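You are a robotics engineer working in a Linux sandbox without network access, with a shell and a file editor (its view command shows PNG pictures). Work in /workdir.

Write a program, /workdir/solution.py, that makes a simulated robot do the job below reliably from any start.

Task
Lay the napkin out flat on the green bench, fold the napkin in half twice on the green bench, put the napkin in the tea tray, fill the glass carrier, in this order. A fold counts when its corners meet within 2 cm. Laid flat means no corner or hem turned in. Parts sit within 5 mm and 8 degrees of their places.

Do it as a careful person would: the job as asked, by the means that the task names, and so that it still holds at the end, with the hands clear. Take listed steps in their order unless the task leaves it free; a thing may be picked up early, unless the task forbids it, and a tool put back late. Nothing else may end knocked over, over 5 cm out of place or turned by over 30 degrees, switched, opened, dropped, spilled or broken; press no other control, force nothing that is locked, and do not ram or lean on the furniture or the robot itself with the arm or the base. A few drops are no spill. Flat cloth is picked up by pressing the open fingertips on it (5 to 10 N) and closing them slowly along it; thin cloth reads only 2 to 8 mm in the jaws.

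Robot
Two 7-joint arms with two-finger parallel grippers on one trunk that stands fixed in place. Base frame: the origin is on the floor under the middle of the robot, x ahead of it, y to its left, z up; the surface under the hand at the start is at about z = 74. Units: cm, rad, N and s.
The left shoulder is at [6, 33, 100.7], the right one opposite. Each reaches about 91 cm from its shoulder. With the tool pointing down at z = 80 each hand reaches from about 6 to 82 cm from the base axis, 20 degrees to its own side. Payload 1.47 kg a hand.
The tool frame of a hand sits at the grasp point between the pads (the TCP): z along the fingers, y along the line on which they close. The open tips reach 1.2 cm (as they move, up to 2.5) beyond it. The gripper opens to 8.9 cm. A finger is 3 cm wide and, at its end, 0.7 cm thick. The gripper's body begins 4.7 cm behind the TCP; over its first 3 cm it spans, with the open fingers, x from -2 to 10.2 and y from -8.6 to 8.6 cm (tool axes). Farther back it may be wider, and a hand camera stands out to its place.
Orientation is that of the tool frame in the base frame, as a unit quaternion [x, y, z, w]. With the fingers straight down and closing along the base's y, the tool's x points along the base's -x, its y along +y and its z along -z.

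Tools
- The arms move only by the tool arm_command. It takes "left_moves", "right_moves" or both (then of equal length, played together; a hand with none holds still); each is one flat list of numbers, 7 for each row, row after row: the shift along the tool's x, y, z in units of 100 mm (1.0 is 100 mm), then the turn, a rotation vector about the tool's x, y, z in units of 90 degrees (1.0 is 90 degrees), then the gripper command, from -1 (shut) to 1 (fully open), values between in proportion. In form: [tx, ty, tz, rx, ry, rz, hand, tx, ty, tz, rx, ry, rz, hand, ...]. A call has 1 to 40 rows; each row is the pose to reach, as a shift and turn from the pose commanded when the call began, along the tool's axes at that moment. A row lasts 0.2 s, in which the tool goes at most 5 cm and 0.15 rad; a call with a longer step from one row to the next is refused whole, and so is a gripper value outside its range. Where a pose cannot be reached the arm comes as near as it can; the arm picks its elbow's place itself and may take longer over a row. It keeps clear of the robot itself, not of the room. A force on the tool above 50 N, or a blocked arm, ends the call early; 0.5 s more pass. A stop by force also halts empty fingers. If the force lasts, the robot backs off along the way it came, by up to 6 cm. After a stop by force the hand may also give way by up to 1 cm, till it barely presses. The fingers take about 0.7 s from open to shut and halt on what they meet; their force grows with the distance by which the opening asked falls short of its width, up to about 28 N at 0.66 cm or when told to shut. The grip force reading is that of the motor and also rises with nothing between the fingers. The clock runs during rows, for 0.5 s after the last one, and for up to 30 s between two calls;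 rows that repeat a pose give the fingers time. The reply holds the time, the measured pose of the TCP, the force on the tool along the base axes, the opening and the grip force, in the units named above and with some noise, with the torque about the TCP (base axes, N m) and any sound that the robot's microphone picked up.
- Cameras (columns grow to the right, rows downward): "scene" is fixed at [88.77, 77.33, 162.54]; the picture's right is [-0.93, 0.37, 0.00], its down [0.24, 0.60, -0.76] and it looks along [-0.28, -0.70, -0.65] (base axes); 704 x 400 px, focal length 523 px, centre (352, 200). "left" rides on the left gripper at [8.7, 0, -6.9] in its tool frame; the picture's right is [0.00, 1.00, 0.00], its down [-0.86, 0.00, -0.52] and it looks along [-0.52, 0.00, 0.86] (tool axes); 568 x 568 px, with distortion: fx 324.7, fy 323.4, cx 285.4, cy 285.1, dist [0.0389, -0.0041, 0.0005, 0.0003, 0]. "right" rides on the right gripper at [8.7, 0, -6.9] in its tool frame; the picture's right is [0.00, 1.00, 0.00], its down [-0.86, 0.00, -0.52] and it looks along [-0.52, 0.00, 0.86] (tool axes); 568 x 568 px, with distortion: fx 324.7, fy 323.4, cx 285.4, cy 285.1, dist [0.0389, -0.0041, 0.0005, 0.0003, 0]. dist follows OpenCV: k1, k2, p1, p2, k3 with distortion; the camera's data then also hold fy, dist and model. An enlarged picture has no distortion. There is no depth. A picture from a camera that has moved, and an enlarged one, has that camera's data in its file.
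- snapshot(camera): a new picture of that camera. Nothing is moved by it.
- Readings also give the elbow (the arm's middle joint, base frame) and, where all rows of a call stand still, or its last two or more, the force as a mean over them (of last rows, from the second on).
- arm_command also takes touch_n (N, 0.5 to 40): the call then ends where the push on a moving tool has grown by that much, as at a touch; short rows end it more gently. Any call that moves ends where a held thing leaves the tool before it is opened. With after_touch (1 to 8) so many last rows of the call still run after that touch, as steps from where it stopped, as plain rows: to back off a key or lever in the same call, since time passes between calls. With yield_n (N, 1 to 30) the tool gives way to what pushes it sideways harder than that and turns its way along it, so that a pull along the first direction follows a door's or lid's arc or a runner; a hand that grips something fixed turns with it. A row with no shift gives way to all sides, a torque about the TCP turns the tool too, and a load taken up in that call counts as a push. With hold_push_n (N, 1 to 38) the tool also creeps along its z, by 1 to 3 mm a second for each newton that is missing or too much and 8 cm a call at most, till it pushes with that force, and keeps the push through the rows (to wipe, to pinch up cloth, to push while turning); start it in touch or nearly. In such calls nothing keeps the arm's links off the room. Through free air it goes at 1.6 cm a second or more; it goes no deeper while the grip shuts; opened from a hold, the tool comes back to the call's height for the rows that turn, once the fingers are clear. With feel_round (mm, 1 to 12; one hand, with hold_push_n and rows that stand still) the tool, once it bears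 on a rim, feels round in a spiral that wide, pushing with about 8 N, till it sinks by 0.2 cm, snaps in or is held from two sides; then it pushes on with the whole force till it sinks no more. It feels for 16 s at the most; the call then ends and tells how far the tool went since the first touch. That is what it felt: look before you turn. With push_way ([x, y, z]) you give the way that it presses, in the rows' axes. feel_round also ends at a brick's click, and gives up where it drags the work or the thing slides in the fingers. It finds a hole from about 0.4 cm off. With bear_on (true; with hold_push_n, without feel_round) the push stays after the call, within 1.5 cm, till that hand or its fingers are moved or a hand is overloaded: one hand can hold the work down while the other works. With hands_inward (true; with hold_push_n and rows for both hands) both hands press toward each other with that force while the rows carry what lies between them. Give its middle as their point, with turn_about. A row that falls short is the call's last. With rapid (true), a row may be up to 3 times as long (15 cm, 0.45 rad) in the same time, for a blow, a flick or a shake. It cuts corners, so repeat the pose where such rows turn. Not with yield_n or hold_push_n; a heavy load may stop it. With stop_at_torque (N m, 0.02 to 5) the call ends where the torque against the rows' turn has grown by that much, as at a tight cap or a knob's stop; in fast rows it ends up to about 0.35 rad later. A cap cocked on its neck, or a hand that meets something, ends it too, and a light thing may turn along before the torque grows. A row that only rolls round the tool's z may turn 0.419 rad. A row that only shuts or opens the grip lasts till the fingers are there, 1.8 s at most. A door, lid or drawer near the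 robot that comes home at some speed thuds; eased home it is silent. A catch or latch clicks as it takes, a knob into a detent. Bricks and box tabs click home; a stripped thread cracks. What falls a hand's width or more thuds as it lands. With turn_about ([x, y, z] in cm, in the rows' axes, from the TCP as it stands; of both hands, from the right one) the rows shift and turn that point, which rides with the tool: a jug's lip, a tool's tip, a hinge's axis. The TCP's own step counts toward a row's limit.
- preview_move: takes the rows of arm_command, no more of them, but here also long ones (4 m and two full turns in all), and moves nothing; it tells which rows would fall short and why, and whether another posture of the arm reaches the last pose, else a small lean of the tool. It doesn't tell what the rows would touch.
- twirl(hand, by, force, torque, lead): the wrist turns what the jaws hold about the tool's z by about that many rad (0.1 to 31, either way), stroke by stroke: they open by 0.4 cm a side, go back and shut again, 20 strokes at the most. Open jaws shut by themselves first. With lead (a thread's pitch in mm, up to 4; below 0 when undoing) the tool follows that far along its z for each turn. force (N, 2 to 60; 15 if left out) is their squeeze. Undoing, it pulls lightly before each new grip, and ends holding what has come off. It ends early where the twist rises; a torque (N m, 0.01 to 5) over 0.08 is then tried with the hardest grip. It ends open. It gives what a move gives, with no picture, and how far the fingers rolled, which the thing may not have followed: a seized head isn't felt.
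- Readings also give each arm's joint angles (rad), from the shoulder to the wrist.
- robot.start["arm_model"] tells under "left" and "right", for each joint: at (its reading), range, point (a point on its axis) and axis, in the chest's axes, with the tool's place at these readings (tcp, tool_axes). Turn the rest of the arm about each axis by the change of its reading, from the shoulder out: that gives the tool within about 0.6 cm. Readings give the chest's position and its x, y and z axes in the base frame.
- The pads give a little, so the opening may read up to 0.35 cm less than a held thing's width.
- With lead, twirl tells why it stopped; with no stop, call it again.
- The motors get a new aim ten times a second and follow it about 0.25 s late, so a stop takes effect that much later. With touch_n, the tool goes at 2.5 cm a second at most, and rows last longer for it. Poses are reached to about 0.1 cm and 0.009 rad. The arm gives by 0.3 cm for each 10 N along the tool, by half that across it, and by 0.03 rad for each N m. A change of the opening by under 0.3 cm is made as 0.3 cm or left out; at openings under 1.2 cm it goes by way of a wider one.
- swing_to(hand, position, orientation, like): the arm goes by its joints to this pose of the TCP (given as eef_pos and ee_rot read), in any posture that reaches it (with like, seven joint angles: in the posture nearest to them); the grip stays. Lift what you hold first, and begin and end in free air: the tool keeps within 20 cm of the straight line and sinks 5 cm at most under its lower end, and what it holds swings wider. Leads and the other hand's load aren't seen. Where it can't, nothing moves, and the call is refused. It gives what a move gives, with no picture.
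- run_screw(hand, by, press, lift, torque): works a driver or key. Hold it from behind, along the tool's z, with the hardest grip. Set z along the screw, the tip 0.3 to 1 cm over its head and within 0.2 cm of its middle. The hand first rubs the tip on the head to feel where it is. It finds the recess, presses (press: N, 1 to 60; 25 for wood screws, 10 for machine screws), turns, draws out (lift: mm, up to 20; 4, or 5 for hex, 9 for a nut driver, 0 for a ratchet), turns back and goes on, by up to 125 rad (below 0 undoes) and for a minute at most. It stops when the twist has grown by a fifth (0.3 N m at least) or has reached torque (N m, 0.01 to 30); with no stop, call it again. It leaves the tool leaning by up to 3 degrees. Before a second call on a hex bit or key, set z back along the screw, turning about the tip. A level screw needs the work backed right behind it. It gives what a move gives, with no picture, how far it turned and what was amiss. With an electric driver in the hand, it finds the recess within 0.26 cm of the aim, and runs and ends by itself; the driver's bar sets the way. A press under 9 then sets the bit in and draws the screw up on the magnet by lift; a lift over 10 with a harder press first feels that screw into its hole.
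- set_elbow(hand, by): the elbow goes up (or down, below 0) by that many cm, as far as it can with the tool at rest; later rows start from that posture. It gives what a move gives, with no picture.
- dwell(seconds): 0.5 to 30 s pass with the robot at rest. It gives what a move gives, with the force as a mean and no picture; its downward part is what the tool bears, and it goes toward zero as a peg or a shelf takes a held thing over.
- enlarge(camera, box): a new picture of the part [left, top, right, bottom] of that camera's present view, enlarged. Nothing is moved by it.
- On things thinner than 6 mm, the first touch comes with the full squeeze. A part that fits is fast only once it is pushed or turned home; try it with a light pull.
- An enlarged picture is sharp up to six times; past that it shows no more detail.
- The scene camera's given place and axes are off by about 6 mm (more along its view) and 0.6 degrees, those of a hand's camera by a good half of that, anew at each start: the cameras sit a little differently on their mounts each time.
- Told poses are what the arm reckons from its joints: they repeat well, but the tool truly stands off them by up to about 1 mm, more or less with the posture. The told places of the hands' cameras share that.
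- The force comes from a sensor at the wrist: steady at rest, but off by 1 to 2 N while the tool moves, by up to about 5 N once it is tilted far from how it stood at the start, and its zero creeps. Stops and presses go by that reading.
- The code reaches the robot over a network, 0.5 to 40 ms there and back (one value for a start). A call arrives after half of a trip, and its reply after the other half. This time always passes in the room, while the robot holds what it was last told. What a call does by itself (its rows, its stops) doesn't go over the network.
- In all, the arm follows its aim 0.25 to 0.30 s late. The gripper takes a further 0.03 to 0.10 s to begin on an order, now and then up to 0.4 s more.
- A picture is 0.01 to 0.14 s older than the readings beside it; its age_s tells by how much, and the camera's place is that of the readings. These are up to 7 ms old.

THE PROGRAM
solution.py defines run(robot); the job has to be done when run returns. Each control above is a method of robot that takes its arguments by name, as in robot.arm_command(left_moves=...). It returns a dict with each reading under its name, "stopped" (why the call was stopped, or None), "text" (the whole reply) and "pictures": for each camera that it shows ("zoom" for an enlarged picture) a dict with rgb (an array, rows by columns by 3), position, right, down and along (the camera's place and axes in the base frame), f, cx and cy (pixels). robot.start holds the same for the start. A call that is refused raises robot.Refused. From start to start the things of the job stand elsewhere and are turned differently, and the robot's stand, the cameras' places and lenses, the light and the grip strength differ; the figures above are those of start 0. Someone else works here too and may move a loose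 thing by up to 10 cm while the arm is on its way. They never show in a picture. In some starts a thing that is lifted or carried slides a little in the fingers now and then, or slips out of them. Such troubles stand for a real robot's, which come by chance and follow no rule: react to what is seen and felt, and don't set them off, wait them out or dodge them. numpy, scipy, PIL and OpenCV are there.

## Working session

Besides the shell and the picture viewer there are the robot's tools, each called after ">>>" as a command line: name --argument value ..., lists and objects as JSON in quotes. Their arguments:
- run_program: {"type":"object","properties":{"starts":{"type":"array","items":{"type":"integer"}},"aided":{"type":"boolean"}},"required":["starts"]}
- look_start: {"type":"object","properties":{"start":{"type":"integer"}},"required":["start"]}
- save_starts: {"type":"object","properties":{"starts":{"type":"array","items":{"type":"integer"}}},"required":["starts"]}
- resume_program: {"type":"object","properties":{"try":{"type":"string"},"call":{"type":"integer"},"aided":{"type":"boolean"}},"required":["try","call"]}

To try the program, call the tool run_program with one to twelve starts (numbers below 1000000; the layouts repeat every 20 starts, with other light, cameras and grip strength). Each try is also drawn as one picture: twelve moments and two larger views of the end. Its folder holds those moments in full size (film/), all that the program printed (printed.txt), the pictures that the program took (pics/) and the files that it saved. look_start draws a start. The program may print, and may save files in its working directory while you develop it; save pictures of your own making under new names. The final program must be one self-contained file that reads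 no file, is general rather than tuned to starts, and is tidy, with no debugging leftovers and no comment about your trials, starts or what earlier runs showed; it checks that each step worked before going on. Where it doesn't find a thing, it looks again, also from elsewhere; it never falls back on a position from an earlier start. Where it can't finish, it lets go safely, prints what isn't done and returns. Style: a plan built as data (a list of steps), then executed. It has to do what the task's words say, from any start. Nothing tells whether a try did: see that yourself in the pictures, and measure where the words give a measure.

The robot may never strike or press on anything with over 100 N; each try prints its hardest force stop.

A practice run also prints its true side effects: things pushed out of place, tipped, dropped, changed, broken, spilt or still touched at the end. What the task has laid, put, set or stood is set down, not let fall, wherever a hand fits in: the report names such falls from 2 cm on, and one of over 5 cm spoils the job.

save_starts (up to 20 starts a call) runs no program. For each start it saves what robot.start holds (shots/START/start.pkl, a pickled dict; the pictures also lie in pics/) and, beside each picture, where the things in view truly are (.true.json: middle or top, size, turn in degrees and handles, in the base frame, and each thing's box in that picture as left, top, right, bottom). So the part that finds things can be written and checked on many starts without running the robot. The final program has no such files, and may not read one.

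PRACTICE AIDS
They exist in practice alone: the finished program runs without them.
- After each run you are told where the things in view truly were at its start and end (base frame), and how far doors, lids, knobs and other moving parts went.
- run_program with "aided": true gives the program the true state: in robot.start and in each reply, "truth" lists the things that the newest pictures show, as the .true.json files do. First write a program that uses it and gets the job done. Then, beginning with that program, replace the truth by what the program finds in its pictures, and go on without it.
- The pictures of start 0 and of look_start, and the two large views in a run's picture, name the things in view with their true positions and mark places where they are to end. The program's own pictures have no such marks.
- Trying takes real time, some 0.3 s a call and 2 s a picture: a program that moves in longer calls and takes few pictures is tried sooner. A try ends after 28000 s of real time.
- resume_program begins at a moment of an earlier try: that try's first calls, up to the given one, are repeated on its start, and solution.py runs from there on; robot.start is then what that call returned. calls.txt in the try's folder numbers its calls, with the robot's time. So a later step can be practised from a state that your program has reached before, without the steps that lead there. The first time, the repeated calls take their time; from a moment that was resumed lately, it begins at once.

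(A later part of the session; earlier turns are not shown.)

```bash
cd /workdir && cat parts/p7_pinch.py parts/p9_fold.py
```

```text
# ---------------------------------------------------------------- pinching cloth
PINCH = 3.2                         # opening of the jaws for a pinch at a corner: a wider pleat turns the hem in
SPREAD = 0.6                        # the jaws open this much wider to draw the pleat flat again
ALONG, INSIDE = 2.2, 1.6            # the middle of that pinch: along one hem, and in from it
LEANS = sorted(range(-42, 43, 7), key=abs)


@dataclass(eq=False)
class Hold:
    """How a hand takes the napkin: its pose with the open fingertips on the cloth."""
    pose: Pose
    cost: float = 0.0
    tip: Tip = None
    way: float = None       # heading of the finger that moves; None if both close on the middle
    trail: float = 0.0      # how far the fingers lean back along the cloth as they lay it down

    @property
    def pleat(self):
        return (self.pose.grip + EXP["extra"] * (self.pose.grip > 6)) / 2

    def outward(self, pose):
        """The way in which the moving finger opens when the hand is at a pose."""
        return np.zeros(2) if self.way is None else unit(self.way + pose.yaw - self.pose.yaw)

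    def with_jaws(self, pose, grip):
        """A pose with the jaws opened or shut."""
        return pose.but(xy=pose.xy + self.outward(pose) * (grip - pose.grip) / 2, grip=grip)

    def carried_to(self, pose):
        """The hold after the shut hand has carried it to a pose."""
        turn, pose = pose.yaw - self.pose.yaw, self.with_jaws(pose, self.pose.grip)
        tip = replace(self.tip, xy=pose.tip[:2] + turned(self.tip.xy - self.pose.tip[:2], turn),
                      hems=tuple(hem + turn for hem in self.tip.hems))
        return Hold(pose, 0.0, tip, self.way + turn)


class Fingers:
    """Pinches pleats in the napkin, and lets them go again."""

    def __init__(self, arms, bench):
        self.arms, self.bench = arms, bench

    def pressing(self, hand, xy, yaw, grip, leans=LEANS, play=2.0):
        """The most upright hold, if any, with both fingertips on the bench or in the tray and room for the hand."""
        posts, holds, tray = self.bench.posts(), [], self.bench.tray
        fingers = xy + np.linspace(-0.5, 0.5, 5)[:, None] * (grip + 1.4) * unit(yaw + 90)
        outside = square_distance(fingers, tray[:2], tray[2], TRAY_HALF)
        if outside.min() < 0 and outside.max() > -1:
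            return None
        yaw = bearing(hand, xy) + (yaw - bearing(hand, xy)) % 360
        for lean in leans:
            pose = Pose(0, 0, 0, yaw, *(lean * unit(yaw)), grip).over(0, self.bench.surface(xy)).tip_at(xy)
            ends = [pose.but(xy=pose.xy + side * play * unit(yaw + 90)) for side in (1, -1)]
            if len(holds) < 3 and all(within_reach(hand, end) for end in ends + [pose.over(6)]):
                room = clearance(pose, posts)
                holds.append(Hold(pose, abs(lean) / 20 + 2 * max(0.0, 1.0 - room) if room > 0.25 else np.inf))
        best = min(holds, key=lambda hold: hold.cost, default=None)
        return best if best and np.isfinite(best.cost) else None

    def options(self, hand, tip):
        """The ways for a hand to pinch a tip, with the jaws closing along one of its hems."""
        holds, wider = [], 0.0 if tip.is_corner or tip.missing is not None else 1.3
        for side, turn in itertools.product((0, 1), (90, 270)):
            hem = tip.hems[side]
            xy = tip.xy + (ALONG + 0.8 * wider) * unit(hem) + INSIDE * unit(hem + 90 - 180 * side)
            hold = self.pressing(hand, xy, hem + 180 + turn, PINCH + wider)
            if hold:
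                cost = hold.cost + abs(hold.pose.yaw - 150) / 400 + 2 * tip.cramped[side]
                holds.append(Hold(hold.pose, cost, tip, hem + 180))
        return holds

    def aim(self, hand, hold):
        """The hold corrected by a close look, or None if the cloth is no longer there."""
        cloth = Cloth(Map(self.arms.look(hand), hold.tip.xy, 12, BENCH + 0.2, cell=0.06))
        trace_cloth(cloth, "aim", [hold.tip.xy, hold.pose.tip[:2]])  # DBG
        if not cloth.found:
            return None
        tips = [tip for tip in cloth.tips() if tip.is_corner
                and norm(tip.xy - hold.tip.xy) < (2.5 if tip.match > 0.9 else 1.2)]
        places = np.array([tip.xy for tip in tips]) if tips else cloth.outline
        shift = places[norm(places - hold.tip.xy).argmin()] - hold.tip.xy
        trace("   aim", hand, shift, [round(t.match, 2) for t in tips])  # DBG
        if norm(shift) > 2.5:
            return None
        if not tips:        # an edge that stands off the bench shows aside
            shift = shift * (0.0 if hold.tip.is_corner else 0.5)
        aimed = replace(hold, tip=replace(hold.tip, xy=hold.tip.xy + shift),
                        pose=hold.pose.but(xy=hold.pose.xy + shift))
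        return aimed if clearance(aimed.pose, self.bench.posts()) > 0.15 else hold

    def approach(self, holds):
        """Bring the hands over their holds."""
        return self.arms.travel({hand: hold.pose.over(5.5) for hand, hold in holds.items()})

    def touch_down(self, poses, thickness=0.05):
        """Set the fingertips on the cloth. Returns the poses that the hands then have, or None."""
        if self.arms.move({hand: pose.raised(1.4) for hand, pose in poses.items()},
                          {**{hand: pose.raised(thickness) for hand, pose in poses.items()}, "step": 0.5}):
            return None
        return {hand: self.arms.pose(hand) for hand in poses}

    def pinch(self, holds):
        """Press the fingertips on the cloth, close them and lift a little. Returns the holds that took."""
        arms, down = self.arms, self.touch_down({hand: hold.pose for hand, hold in holds.items()})
        if down:
            shut = {hand: holds[hand].with_jaws(pose, 0.0) for hand, pose in down.items()}
            arms.move({**down, "rows": 3}, {**shut, "rows": 4}, hold_push_n=7)
        arms.move({hand: arms.pose(hand).raised(2.5) for hand in holds}, step=1.5)
        trace("   lifted", [arms.width(h) for h in holds])  # DBG
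        weak = {hand: arms.pose(hand).but(grip=2.0) for hand in holds if arms.holds(hand) and arms.width(hand) < 0.1}
        if weak:
            arms.move({**weak, "rows": 2})
        return self.still_held(holds)

    def rake(self, holds, grip):
        """Press the open fingertips on the cloth and close them so far that it stands up between them."""
        arms, down = self.arms, self.touch_down({hand: hold.pose for hand, hold in holds.items()}, 0.25)
        if down:
            grips = [between(EXP["open2"], grip, share) for share in (0, 0, 0, 0.15, 0.3, 0.45, 0.6, 0.8, 1, 1)]
            arms.move(*({hand: holds[hand].with_jaws(pose, grip).raised(tip_length(grip) - tip_length(EXP["open2"]))
                         for hand, pose in down.items()} for grip in grips), hold_push_n=EXP["push2"])
            trace_gaps("   gathered %s" % [(arms.width(h), arms.force(h)[2]) for h in holds])  # DBG
            arms.move({hand: arms.pose(hand).raised(0.5 + 0.03 * arms.force(hand)[2]) for hand in holds})
        return down

    def gather(self, holds):
        """Pinch several layers at once. The jaws shut off the bench, or they would squeeze the lowest one out."""
        arms = self.arms
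        if (not EXP["extra"] or self.rake(holds, OPEN - EXP["extra"])) and self.rake(holds, EXP["near"]):
            arms.move({hand: arms.pose(hand).but(grip=0.0).over(EXP["free2"]) for hand in holds})
            trace_gaps("   shut %s" % [arms.width(h) for h in holds])  # DBG
        return self.still_held(holds)

    def still_held(self, holds):
        return {hand: hold for hand, hold in holds.items() if self.arms.holds(hand)}

    def iron(self, holds, pull=0.0):
        """Press the pleats on the bench and open the fingers on them, which draws them flat; then pull."""
        arms = self.arms
        arms.move({hand: arms.pose(hand).over(0.1, self.bench.surface(arms.pose(hand).tip[:2])) for hand in holds},
                  step=0.8)
        down = {hand: arms.pose(hand) for hand in holds}
        spread = {hand: hold.with_jaws(down[hand], hold.pose.grip + SPREAD).but(z=down[hand].z - 0.25)
                  for hand, hold in holds.items()}
        pulled = {hand: pose.but(xy=pose.xy + pull * holds[hand].outward(pose)) for hand, pose in spread.items()}
        arms.move({**down, "rows": 2}, {**spread, "rows": 4}, {**pulled, "step": 0.9}, hold_push_n=4)
        trace("   ironed", [(arms.pose(h).z, arms.force(h)) for h in holds])  # DBG
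        arms.move({hand: arms.pose(hand).over(5) for hand in holds}, step=2.0)

    def stroke(self, strokes, push=4.0):
        """Press shut fingers on the cloth and slide it, each hand from one place to another."""
        poses = {}
        for hand, (start, end) in strokes.items():
            holds = [self.pressing(hand, start, yaw, 0.0) for yaw in range(0, 360, 30)]
            holds = [hold for hold in holds if hold and clearance(hold.pose.tip_at(end), self.bench.posts()) > 0.25]
            if holds:
                poses[hand] = min(holds, key=lambda hold: hold.cost + abs(hold.pose.yaw - 150) / 100).pose
        trace("   stroke", {h: (strokes[h][1] - strokes[h][0], p.numbers[3:6]) for h, p in poses.items()})  # DBG
        arms = self.arms
        if poses and arms.travel({hand: pose.over(4) for hand, pose in poses.items()}):
            down = self.touch_down(poses)
            if down:
                arms.move({**down, "rows": 3}, {**{hand: pose.tip_at(strokes[hand][1]) for hand, pose in down.items()},
                                                "step": 0.8}, hold_push_n=push)
                trace("   stroked", [arms.force(h) for h in poses])  # DBG
            arms.move({hand: arms.pose(hand).raised(3) for hand in poses}, step=1.5)

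    def give_up(self):
        """Lower whatever cloth is still held as far as there is room, and let it go."""
        arms, low = self.arms, {}
        for hand in filter(arms.holds, HANDS):
            pose, posts = arms.pose(hand), self.bench.posts()
            low[hand] = next((pose.over(height) for height in (1, 3, 6, 10, 15)
                              if clearance(pose.over(height).but(grip=3), posts) > 1), pose)
        if low:
            arms.move(low, step=3.0)
            arms.move({**{hand: arms.pose(hand).but(grip=3.0) for hand in low}, "rows": 2})


# ---------------------------------------------------------------- folding the napkin and moving it
RUN = 23.0          # length of the drag that lays a fold down
FOLD_PINCH = 3.6    # opening of the jaws for the first fold; more layers take the widest


def are_workable(poses):
    return all(within_reach(*entry) for entry in poses.items()) and gap_between(poses) > 2.0


class Folder:
    """Folds the napkin by lifting it at its middle line and drawing it down with both halves trailing."""

    def __init__(self, arms, bench):
        self.arms, self.bench, self.fingers = arms, bench, Fingers(arms, bench)
        self.way = None             # heading from the napkin's middle to its newest fold

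    def take(self, holds, pinch):
        if not self.fingers.approach(holds):
            raise Failure("the hands did not get over the napkin")
        if len(pinch(holds)) < len(holds):
            raise Failure("the pinch did not take")

    def carry(self, *stops, step):
        if self.arms.move(*stops, step=step) or not all(self.arms.holds(hand) for hand in stops[0]):
            raise Failure("the napkin slipped from the fingers or caught on something")

    def drape_poses(self, holds, middle, way, height, trail=0.0):
        """The poses of two hands that hold a fold across a way, with its middle at a place and height."""
        left, right = (holds[hand].pose.tip[:2] for hand in HANDS)
        turn = wrap(way - 90 - heading(left - right), 180)
        half = (norm(left - right) / 2 + EXP["taut"]) * unit(heading(left - right) + turn)
        return {hand: tips_pose(hand, middle + SIDE[hand] * half, height, hold.pose.yaw + turn, 0.0,
                                turned(hold.pose.lean, turn) - trail * hold.trail * unit(way))
                for hand, hold in holds.items()}

    def runway(self, holds, wish, way, width):
        """The place nearest to a wish at which a drag along a way can end, with room for cloth and hands."""
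        posts, pleat = self.bench.posts(), holds["left"].pleat
        axes, best = unit(way + np.array([0, 90])), (np.inf, None)
        for shift in sorted(itertools.product(np.arange(-8, 9), np.arange(-3, 3.1, 0.5)), key=norm):
            end = wish + shift @ axes
            local = np.abs((posts[:, :2] - end) @ axes.T + ((RUN - pleat) / 2, 0)) - ((RUN + pleat) / 2 + 1, width / 2)
            room = (norm(np.maximum(local, 0)) + np.minimum(local.max(1), 0) - posts[:, 2]).min()
            cost = 0.2 * norm(shift) + max(0.0, 1.0 - room)
            if cost >= best[0]:
                continue
            low = [self.drape_poses(holds, end + ahead * unit(way), way, 0.4) for ahead in (-4, 0, pleat + 0.5)]
            room = min(clearance(pose.but(grip=3.0), posts) for stop in low for pose in stop.values())
            low.append(self.drape_poses(holds, end, way, 0.4, 1))
            room = min(room, *(clearance(pose, posts) for pose in low[-1].values()))
            cost += 4 * max(0.0, 0.9 - room)
            high = self.drape_poses(holds, end - RUN * unit(way), way, NAPKIN / 2 - pleat + 3)
            if cost < best[0] and room > 0.2 and all(map(are_workable, low + [high])):
                best = (cost, end)
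        trace("   runway", best, wish)  # DBG
        return best[1]

    def drape(self, holds, end, way):
        """Let the napkin hang from its pleats, then draw it down toward end, flat enough to sweep the hems back."""
        arms, pleat = self.arms, holds["left"].pleat
        left, right = (holds[hand].pose.tip[:2] for hand in HANDS)
        hang = NAPKIN / 2 - pleat
        swing = wrap(heading(left - right) + 90 - way, 180)
        self.carry(*(self.drape_poses(holds, between((left + right) / 2, end - RUN * unit(way), share),
                                      way + (1 - share) * swing, height)
                     for share, height in ((0, 7), (0.4, hang), (1, hang + 3))), step=3.5)
        arms.reading = arms.robot.dwell(seconds=1.0)
        trace_gaps("   hung way %.0f" % way)  # DBG
        self.carry(*(self.drape_poses(holds, end - rest * unit(way), way, height, trail) for rest, height, trail
                     in ((RUN - 1, hang + 1.2, 0), (12, hang - 2.3, 0), (2, 1.6, 1), (0, 0.4, 1))), step=2.0)
        trace_gaps("   landed")  # DBG
        self.lay_over(self.drape_poses(holds, end, way, 0.4), way, pleat)
        self.way, self.bench.napkin = way, end - (NAPKIN / 4 - pleat) * unit(way)

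    def lay_over(self, poses, way, pleat):
        """Open the jaws a little, push the standing pleats over forward and press them down."""
        def shifted(ahead, up):
            return {hand: tips_pose(hand, pose.tip[:2] + ahead * unit(way), 0.35 + up, pose.yaw, 3.0, pose.lean)
                    for hand, pose in poses.items()}

        ajar = {hand: self.arms.pose(hand).but(grip=1.6).over(0.3) for hand in HANDS}
        self.arms.move({**ajar, "rows": 3}, shifted(0, 0.1), shifted(0.5, 0.6 * pleat),
                       shifted(1.5 + 0.6 * pleat, 0.45 * pleat), shifted(1.5 + 0.7 * pleat, 0.1), step=0.9)
        self.arms.move(shifted(1.5 + 0.7 * pleat, 5.0))
        self.arms.withdraw()

    def fold_once(self):
        weaves = [cloth.weave for cloth in self.bench.see_both_ways()]
        weaves = [weave for weave in weaves if weave and weave.rows == (10, 10)]
        trace("   weaves", [(w.crossings, w.at((0, 0))) for w in weaves])  # DBG
        if not weaves:
            raise Failure("the napkin does not lie smooth")
        centre, turn = self.bench.free_spot()
        for inside in (2.5, 3.5, 4.5):
            holds = {}
            for hand in HANDS:
                points = [(ahead + EXP["shift1"], SIDE[hand] * (NAPKIN / 2 - inside)) for ahead in (-3, 0, 3)]
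                near, middle, far = np.mean([weave.at(points) for weave in weaves], 0)
                holds[hand] = self.fingers.pressing(hand, middle, heading(far - near) + 180 - 90 * SIDE[hand],
                                                    FOLD_PINCH, play=0.0)
            if None not in holds.values():
                end = self.runway(holds, centre - 14 * unit(turn), turn + 180, NAPKIN)
                if end is not None:
                    self.take(holds, self.fingers.pinch)
                    return self.drape(holds, end, turn + 180)
        raise Failure("there is no room for the first fold")

    def fold_again(self):
        cloths = self.bench.see_both_ways(36, BENCH + 0.4)
        dump_views("strip", cloths, self.way)  # DBG
        ends = np.mean([cloth.ends_of_side(self.way + 180) for cloth in cloths], 0)
        turn = heading(ends[1] - ends[0]) % 360 + 90 + EXP["skew2"]
        inside = ends.mean(0) + 8 * unit(turn) + EXP["shift2"] * unit(turn - 90 * EXP["dir2"])
        at_fold, at_hems = (inside + np.mean([cloth.depth(inside, way) for cloth in cloths]) * unit(way)
                            for way in (turn, turn + 180))
        trace("   sides", ends.tolist(), at_fold, at_hems, turn)  # DBG
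        for lean in (28, 31, 34):
            holds = {"left": self.fingers.pressing("left", at_fold - 2.4 * unit(turn), turn - 180, EXP["open2"], [lean], 0),
                     "right": self.fingers.pressing("right", at_hems + EXP["hem2"] * unit(turn), turn, EXP["open2"], [0], 0)}
            if None not in holds.values() and are_workable({hand: hold.pose for hand, hold in holds.items()}):
                middle = np.mean([hold.pose.tip[:2] for hold in holds.values()], 0)
                holds["right"].trail = EXP["trail2"]
                for hold in holds.values():
                    hold.way = turn - 90 if EXP["asym"] else None
                way = turn + 90 * EXP["dir2"]
                end = self.runway(holds, middle + 7 * unit(way), way, NAPKIN / 2 + 2)
                if end is not None:
                    self.take(holds, self.fingers.gather)
                    return self.drape(holds, end, way)
        raise Failure("there is no room for the second fold")

    def put_in_tray(self):
        """Gather the folded napkin beside its fold, draw it down into the tray and smooth it there."""
        arms, tray = self.arms, self.bench.tray
        cloths = self.bench.see_both_ways(32, BENCH + 0.6)
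        dump_views("stack", cloths, self.way)  # DBG
        middle, turn, size = (np.mean(values, 0) for values in zip(*(cloth.frame(self.way) for cloth in cloths)))
        offset = (size[0] / 2 - 1.6 - OPEN / 2) * unit(turn) + EXP["aside3"] * unit(turn + 90)
        hold = self.fingers.pressing("right", middle + offset, turn - 90, OPEN, play=0.0)
        if hold is None:
            raise Failure("there is no room to take the folded napkin")
        hold.way = turn     # the finger nearer to the corners stays where it is, so that they stay together
        self.take({"right": hold}, self.fingers.gather)
        swing = wrap(tray[2] - turn, 90)
        start, way = arms.pose("right"), turn + swing
        end = tray[:2] + turned(offset, swing) - OPEN / 2 * unit(way)

        def at(ahead, height, grip=0.0):
            return {"right": tips_pose("right", end + ahead * unit(way), TRAY_FLOOR - BENCH + height,
                                       hold.pose.yaw + swing, grip)}

        self.carry(*({"right": start.but(xy=start.xy - back * unit(turn)).over(height)}
                     for back, height in ((2, 4), (4, 10))), step=2.0)
        trace_gaps("   up")  # DBG
        self.carry(at(-9, 9.5), step=3.0)
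        self.carry(at(-4.5, 4.6), at(0, 0.8), step=1.0)
        trace_gaps("   landed")  # DBG
        arms.move(*({**at(grip / 2, height, grip), "rows": 2} for grip, height
                    in ((0, 0.55), (2.2, 0.3), (4.5, 0.15), (6.7, 0.1), (OPEN, 0.1), (OPEN, 0.1))))
        trace("   ironed", arms.force("right"), arms.pose("right").z)  # DBG
        arms.move(at(OPEN / 2, 5, OPEN), step=2.0)
        self.way, self.bench.napkin = way, tray[:2]

    def misfit(self, sizes, height, z):
        """By how much the napkin is larger or smaller than it would be if its edges met."""
        cloth = self.bench.see_napkin(height=height, z=z)
        trace_fold("fold1" if sizes[1] > 20 else "fold2" if z < BENCH + 0.8 else "tray", cloth, self.way)  # DBG
        return np.abs(cloth.frame(self.way)[2] - sizes).max()

    def check_strip(self):
        return "its edges do not meet" if self.misfit((17.0, 33.7), 36, BENCH + 0.4) > 1.3 else None

    def check_square(self):
        return "its edges do not meet" if self.misfit((17.2, 17.2), 30, BENCH + 0.6) > 1.5 else None

    def check_in_tray(self):
        return "its edges do not meet" if self.misfit((16.8, 17.2), 30, TRAY_FLOOR + 0.6) > 2.0 else None
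```

```bash
cd /workdir && cat parts/p8_napkin.py parts/pb_plan.py
```

```text
# ---------------------------------------------------------------- laying the napkin out
BACK = 0.7          # a hand lands this far inward, so that the cloth outside its fingers is not turned under


@dataclass
class Lay:
    """A way to lay the napkin down: the holds, the heading of the drag and the hands' yaws in it."""
    holds: dict
    cost: float
    by_hem: bool = False    # whether the holds are the two ends of one hem
    way: float = None
    yaws: dict = None


def are_neighbours(a, b):
    """Whether two tips look like the two ends of one hem."""
    return (a.missing is not None and b.missing is not None
            or a.is_corner and b.is_corner and sum(a.stripes + b.stripes) % 2 == 1
            and 20 < norm(a.xy - b.xy) < NAPKIN + 2.5)


def shared_hem(tip, other):
    """Which hem of a corner leads to its neighbour: by the stripes, or else by the way that it points."""
    if tip.missing is None and sum(tip.stripes) == 1:
        return tip.stripes.index(sum(other.stripes) // 2)
    return min((0, 1), key=lambda side: abs(wrap(heading(other.xy - tip.xy) - tip.hems[side])))


class Spreader:
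    """Lifts the napkin by the best corners in sight and drags it down onto the bench, till it lies flat."""

    def __init__(self, arms, bench):
        self.arms, self.bench, self.fingers = arms, bench, Fingers(arms, bench)
        self.held = {}              # the holds that hands still have
        self.failed = []            # where a pinch came to nothing
        self.used = []              # where the hands let go after the last lay by a hem
        self.repeats = 0            # how often in a row that hem was used
        self.flings = 0             # how often the napkin was laid down since it was last let go
        self.centre, self.turn = None, 0.0

    def lay_flat(self):
        self.held, smoothed, strokes = {}, False, 0
        for attempt in range(60):
            free = "left" if "right" in self.held else "right"
            cloth = self.bench.see_napkin(free, whole=not self.held)
            self.centre, self.turn = self.bench.free_spot()
            if smoothed and cloth.stray() < (0.9 if attempt < 14 else 1.1):
                strokes += 1
                if strokes > 2 or not self.unshear(cloth):
                    return
                continue
            if DBG["t"] > EXP["until"]: break  # DBG
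            smoothed = not smoothed and not self.held and cloth.area > 0.88 * NAPKIN ** 2
            if smoothed:
                self.square_up(cloth)
                continue
            lay = self.choose(cloth)
            if self.held and self.flings < 2 and not (lay and lay.by_hem):
                self.lay_by_one()
            elif lay and self.flings < 7 and all(lay.holds.get(hand) is self.held[hand] for hand in self.held):
                self.take_and_lay(lay)
            elif self.held:
                self.let_go(self.held)
            else:
                raise Failure("no part of the napkin is in reach")
        raise Failure("the napkin did not come to lie flat")

    def let_go(self, hands, pull=0.0):
        self.fingers.iron({hand: self.held.pop(hand) for hand in list(hands)}, pull)
        self.flings *= bool(self.held)

    def note_holds(self):
        self.held = {hand: hold.carried_to(self.arms.pose(hand))
                     for hand, hold in self.fingers.still_held(self.held).items()}

    def take_and_lay(self, lay):
        new = {hand: hold for hand, hold in lay.holds.items() if hand not in self.held}
        self.repeats = self.repeats + 1 if self.is_used(lay.holds) else 1
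        reached = self.fingers.approach(new)
        aimed = {hand: self.fingers.aim(hand, hold) if reached else None for hand, hold in new.items()}
        if None not in aimed.values():
            self.held.update(self.fingers.pinch(aimed))
        self.note_holds()
        self.failed += [hold.pose.xy for hand, hold in new.items() if hand not in self.held
                        and (aimed[hand] is None or None not in aimed.values())]
        if len(self.held) == len(lay.holds):
            self.failed, self.used = [], []
            if len(lay.holds) == 1 or not self.lay_by_two(replace(lay, holds=self.held)) and self.held:
                self.lay_by_one()
            self.bench.napkin = self.centre

    def square_up(self, cloth):
        """Press on the corners, two at a time, and draw them out to those of a square."""
        tips = cloth.corners()
        corners = np.array([tip.xy for tip in tips])
        centre = corners.mean(0)
        turn = wrap(heading(corners - centre) - (135, 225, 315, 45)).mean()
        ahead = np.clip((self.centre - centre) @ unit(turn), -5, 5)
        goals = square(centre + ahead * unit(turn), turn, NAPKIN / 2 + 0.3)
        inward = square(0, turn, -1) * [[1.1 if tip.missing < 0.9 else 2.4] for tip in tips]
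        for ends, way in [((0, 1), turn + 180), ((3, 2), turn)][::-1 if ahead > 0 else 1]:
            self.fingers.stroke({hand: (corners[end] + inward[end], goals[end] + inward[end] + 0.2 * unit(way))
                                 for hand, end in zip(HANDS, ends)})
            corners, ahead = corners + ahead * unit(turn), 0.0

    def unshear(self, cloth):
        """Draw out the shorter diagonal of a napkin that lies askew, as it would fold askew. False if it doesn't."""
        corners = cloth.weave.at(square(0, 0, NAPKIN / 2))
        skew = norm(corners[0] - corners[2]) - norm(corners[1] - corners[3])
        trace("   skew", skew)  # DBG
        if abs(skew) < EXP["skew"]:
            return False
        ways = unit(heading(corners - corners.mean(0)))
        starts = corners - 4.5 * ways
        self.fingers.stroke({hand: (starts[end], starts[end] + (abs(skew) / 4 + 0.6) * ways[end])
                             for hand, end in zip(HANDS, (3, 1) if skew > 0 else (0, 2))}, 6)
        return True

    def is_used(self, holds):
        return all(any(norm(hold.tip.xy - place) < 9 for place in self.used) for hold in holds.values())

    def pairs(self, cloth):
        """Pairs of tips to lift the napkin by, each with a price; a tip and None for one hand."""
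        own = [hold.tip for hold in self.held.values()]
        tips = own + [tip for tip in cloth.tips() if all(norm(tip.xy - other.xy) > 9 for other in own)]
        if cloth.area > 0.72 * NAPKIN ** 2:
            corners = [next((tip for tip in own if norm(tip.xy - corner.xy) < 7), corner)
                       for corner in cloth.corners()]
            for a, b in zip(corners, np.roll(corners, 1)):
                alike = a.is_corner and b.is_corner and sum(a.stripes + b.stripes) % 2 == 0
                doubts = [-1.0 if 0.7 < (tip.missing or 0.0) < 1.6 else tip.doubt for tip in (a, b)]
                if are_neighbours(a, b):
                    yield sum(doubts) + 2 * alike + max(0.0, 32 - norm(a.xy - b.xy)) / 2, a, b
        for a, b in itertools.product([tip for tip in tips if tip.is_corner or tip in own], tips + cloth.edges()):
            apart = norm(a.xy - b.xy)
            if are_neighbours(a, b):
                yield 2 + a.doubt + b.doubt + max(0.0, 32 - apart) / 3, a, b
            elif 25 < apart < 48:
                yield 16 + a.doubt + b.doubt / 2 + max(0.0, 36 - apart) / 3 + b.opening / 30, a, b
        for tip in [] if own else tips + cloth.edges():
            yield 30 + (tip.doubt if tip.is_corner else 20 - norm(tip.xy - cloth.centre) / 3), tip, None

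    def choose(self, cloth):
        """The cheapest lay that the arms can do, or None."""
        best = Lay({}, np.inf)
        for price, a, b in sorted(self.pairs(cloth), key=lambda pair: pair[0]):
            for ends in ((a, b), (b, a)):
                tips = {hand: tip for hand, tip in zip(HANDS, ends) if tip is not None}
                kept = {hand: hold for hand, hold in self.held.items() if tips[hand] is hold.tip}
                cost = price + 4 * ("right" not in tips) + 5 * (len(kept) < len(self.held))
                if b is not None:
                    swing = abs(wrap(heading(ends[0].xy - ends[1].xy) - 90))
                    cost += swing / 60 if swing < 150 else np.inf
                if cost >= best.cost:
                    continue
                options = [[kept[hand]] if hand in kept else self.fingers.options(hand, tip)
                           for hand, tip in tips.items()]
                lays = [self.priced(dict(zip(tips, holds)), cost, cloth) for holds in itertools.product(*options)]
                for lay in sorted(lays, key=lambda lay: lay.cost):
                    if lay.cost < best.cost and (b is None or self.path(lay)):
                        best = lay
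        if best.holds: trace("holds", best.cost, best.way, "hem" if best.by_hem else "any", {h: (k.tip.xy, round(k.tip.match, 2), k.tip.stripes, k.pose.numbers[3:6].round(), round(k.way)) for h, k in best.holds.items()}, best.yaws)  # DBG
        return best if best.holds else None

    def priced(self, holds, cost, cloth):
        """The lay that goes with some holds. Jaws that close across the hem would crease all of it."""
        cost += sum(hold.cost + sum(3 for place in self.failed if norm(hold.pose.xy - place) < 2)
                    for hold in holds.values())
        # If a hem did not get the napkin open, it may be a fold that only looks like one.
        cost += (1.5 if cloth.area > 0.93 * NAPKIN ** 2 else 5.0) * self.repeats * self.is_used(holds)
        if len(holds) == 1:
            return Lay(holds, cost)
        left, right = (holds[hand].tip for hand in HANDS)
        across, by_hem = 90 + wrap(heading(left.xy - right.xy) - 90), are_neighbours(left, right)
        inward = (cloth.centre - left.xy) @ unit(across - 90) > 0
        if by_hem and shared_hem(left, right) != shared_hem(right, left):
            inward = shared_hem(left, right) == 0
        way, yaws = self.turn + 180 * inward, {}
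        for hand, tip, other, side in zip(HANDS, (left, right), (right, left), (1, -1)):
            turn = self.turn + 90 - across
            if by_hem:      # the corner's own hem turns into the line between the hands
                turn += wrap(heading(other.xy - tip.xy) - tip.hems[shared_hem(tip, other)])
            wanted = holds[hand].pose.yaw + turn
            limits = bearing(hand, self.centre + 13 * side * unit(self.turn + 90)) + np.array([42, 318])
            yaws[hand] = float(np.clip(wanted, *limits))
            cost += (abs(wanted - yaws[hand]) + abs(wrap(yaws[hand] - self.turn, 180))) / 30 + abs(turn) / 300
        return Lay(holds, cost, by_hem, way, yaws)

    def path(self, lay, span=None):
        """The stops that lift the napkin by two holds and those that lay it down; None if there is no way."""
        holds, way, line = lay.holds, lay.way, self.turn + 90
        shut = {hand: hold.with_jaws(hold.pose, 0.0) for hand, hold in holds.items()}
        left, right = (shut[hand].tip[:2] for hand in HANDS)
        span = span or float(np.clip(norm(left - right) - 1.0, 20.0, 28.0))
        outside = np.array([turned(holds[hand].tip.xy - shut[hand].tip[:2], lay.yaws[hand] - shut[hand].yaw)
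                            for hand in HANDS]) * lay.by_hem
        ahead, aside = np.clip(outside @ unit(way), 1.5, 4.0), -outside.mean(0) @ unit(line)
        length = 30.0 - ahead.mean() if lay.by_hem else 30.0
        offsets = {hand: side * span / 2 * unit(line) + (ahead.mean() - gap) * unit(way)
                   for hand, side, gap in zip(HANDS, (1, -1), ahead)}

        def poses(middle, height, turn=0.0, yaws=lay.yaws):
            return {hand: tips_pose(hand, middle + turned(offset, turn), height, yaws[hand])
                    for hand, offset in offsets.items()}

        for shift in sorted(np.arange(-3, 5, 0.5), key=abs):
            end = self.centre + (NAPKIN / 2 - ahead.mean()) * unit(way) + (aside - shift) * unit(line)
            landing = {hand: self.landing(hand, holds[hand], end + offsets[hand], lay.yaws[hand]) for hand in holds}
            if None not in landing.values():
                break
        else:
            return None
        run = next((run for run in range(40, 26, -1) if (end - run * unit(way))[0] > 24 and all(
            within_reach(*entry) for entry in poses(end - run * unit(way), length + 3).items())), None)
        if run is None:
            return None
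        rise = [{hand: leant_to_reach(hand, pose.over(12)) for hand, pose in shut.items()}]
        for share in (0.33, 0.66, 1):
            rise.append(poses(between((left + right) / 2, self.centre + aside * unit(line), share),
                              min(length + 5, between(18, 1.6 * length, share)),
                              (1 - share) * wrap(heading(left - right) - line),
                              {hand: between(shut[hand].yaw, lay.yaws[hand], share) for hand in holds}))
        # The hanging napkin is swung outward and drawn back fast, so that its lower hem lands trailing.
        swing = ((run, length + 3, max(2, round((run - 14) / 8.5))), (run - 11, length + 2, 1),
                 (0.6 * run - 1, length - 9, 1), (0.2 * run + 5, 12, 1))
        down = [{**poses(end - rest * unit(way), height), "rows": rows, "step": 14.8}
                for rest, height, rows in swing]
        landed = {hand: pose.over(0.6).but(xy=pose.xy - BACK * holds[hand].outward(pose))
                  for hand, pose in landing.items()}
        down += [{**{hand: pose.over(4) for hand, pose in landing.items()}, "step": 2.5}, {**landed, "step": 1.2}]
        opened = {hand: hold.pose for hand, hold in holds.items()}
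        coming = [{**opened, hand: leant_to_reach(hand, opened[hand].over(height))}
                  for hand in HANDS for height in (6, 18) if holds[HANDS[hand == "left"]] in self.held.values()
                  and hand not in self.held]
        if min(gap_between(stop) for stop in [opened, shut, *coming, *rise, down[0], landed]) < 2.0:
            return None
        self.run = run  # DBG
        return rise, down

    def landing(self, hand, hold, xy, yaw):
        """The pose, if any, in which a shut hand can press its pleat on the bench at xy and open."""
        opened = hold.with_jaws(Pose(*xy, 0, yaw, grip=0.0), hold.pose.grip + SPREAD)
        room = self.fingers.pressing(hand, opened.xy, yaw, opened.grip)
        fits = room and abs(room.pose.yaw - yaw) < 1 and self.bench.surface(xy) == BENCH
        return hold.with_jaws(room.pose, 0.0) if fits else None

    def lay_by_two(self, lay):
        """Let the napkin hang from both hands, draw it taut and drag it down. False if that went wrong."""
        arms, line = self.arms, unit(self.turn + 90)
        path = self.path(lay)
        done = path is not None and not arms.move(*path[0]) and all(map(arms.holds, HANDS))
        if done:
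            arms.move({hand: arms.pose(hand).but(xy=arms.pose(hand).xy + 7 * side * line)
                       for hand, side in zip(HANDS, (1, -1))}, step=1.0, touch_n=2.5)
            taut = (arms.pose("left").tip - arms.pose("right").tip)[:2] @ line
            trace("   taut", taut, "run", self.run, [arms.width(h) for h in HANDS])  # DBG
            trace_truth("   hung")  # DBG
            rise, down = self.path(lay, float(np.clip(taut - 0.8, 20.0, 31.0))) or path
            done = not arms.move(rise[-1], *down, fast=True) and all(map(arms.holds, HANDS))
            trace_truth("   laid %s" % [arms.pose(h).tip[:2].round(1) for h in HANDS])  # DBG
        self.note_holds()
        if done and lay.by_hem:
            self.used = [hold.tip.xy for hold in self.held.values()]
            self.let_go(HANDS, BACK + 0.8)
        elif done:
            best = max(HANDS, key=lambda hand: self.held[hand].tip.match)
            self.flings += 2
            self.let_go([hand for hand in HANDS if hand != best or not self.held[best].tip.is_corner])
        elif len(self.held) == 2:
            self.fingers.give_up()
            self.held = {}
        return done

    def lay_by_one(self):
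        """Let the napkin hang from one hand and drag it down slantwise, for the other hand to take."""
        (hand, hold), = self.held.items()
        arms, side = self.arms, SIDE[hand]
        other, length = HANDS[hand == "left"], 43.5
        way = self.turn + 180 - side * (28 if hand == "right" else 12)
        end = self.centre + 13.5 * unit(self.turn + 180) + side * (11 if hand == "right" else 6) * unit(self.turn + 90)
        yaw = hold.pose.yaw + wrap(way - hold.tip.outward + (0, 70, -70)[self.flings % 3])
        yaw = np.clip(yaw, *(bearing(hand, end) + np.array([50, 310])))
        self.flings += 1
        run = next((run for run in range(54, 30, -1)
                    if within_reach(hand, tips_pose(hand, end - run * unit(way), length + 1.5, yaw))), 30)
        arms.park(other)
        start = arms.pose(hand)
        stopped = arms.move({hand: leant_to_reach(hand, start.but(z=start.z + 12))},
                            {hand: tips_pose(hand, self.centre, length + 4, yaw)}, step=7.0, fast=True)
        down = [{hand: tips_pose(hand, end - rest * unit(way), height, yaw), "step": step} for rest, height, step
                in ((run, length + 1.5, 11), (run / 2 + 2, length / 2 + 3, 11), (6, 6, 11), (0, 4, 2.5))]
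        stopped = stopped or arms.move(*down, fast=True)
        trace_truth("   kite %s run %d" % (self.flings, run))  # DBG
        self.note_holds()
        if stopped:
            self.fingers.give_up()
            self.held = {}


# ---------------------------------------------------------------- the plan
@dataclass
class Step:
    """A part of the job. Its check returns what is amiss, if anything."""
    name: str
    act: object
    check: object = None
    back_to: str = None     # the step to begin again with when it goes wrong; by default itself
    tries: int = 3


def make_plan(spreader, folder, loader):
    room = "make room for the napkin"
    return [Step(room, loader.make_room),
            Step("lay the napkin out flat", spreader.lay_flat, None, room),
            Step("fold the napkin in half", folder.fold_once, folder.check_strip, room, EXP["tries"]),
            Step("fold the napkin in half again", folder.fold_again, folder.check_square, room, EXP["tries"]),
            Step("put the napkin in the tray", folder.put_in_tray, folder.check_in_tray, room, EXP["tries"]),
            *(Step(f"stand glass {number} in the carrier", loader.load_glass) for number in (1, 2, 3, 4))]


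def execute(plan, bench, let_go):
    """Do the steps in order, going back where one fails. Returns what is not done."""
    names, amiss, index = [step.name for step in plan], {}, 0
    while index < len(plan):
        step = plan[index]
        try:
            if not bench.known:
                bench.survey()
            step.act()
            amiss[step.name], stuck = step.check and step.check(), False
        except (Failure, bench.arms.robot.Refused) as failure:
            amiss[step.name], stuck = str(failure), True
            let_go()
            bench.known &= not isinstance(failure, Moved)
        print(f"{step.name}: {amiss[step.name] or 'done'}")
        trace("STEP", step.name, ":", amiss[step.name])  # DBG
        step.tries -= bool(amiss[step.name])
        if DBG["t"] > EXP["until"] and index < 5: step.tries = 0  # DBG
        if amiss[step.name] and step.tries > 0:
            index = names.index(step.back_to or step.name)
        elif stuck:
            break
        else:
            index += 1
    return [name for name in names[:index] if amiss[name]] + names[index:]


def run(robot):
    arms = Arms(robot)
    bench = Bench(arms)
    spreader, folder, loader = Spreader(arms, bench), Folder(arms, bench), Loader(arms, bench)

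    def let_go():
        loader.give_up()
        spreader.fingers.give_up()

    undone = execute(make_plan(spreader, folder, loader), bench, let_go)
    for hand in HANDS:
        arms.park(hand)
    print("Not done: " + "; ".join(undone) if undone else "The job is done.")
```

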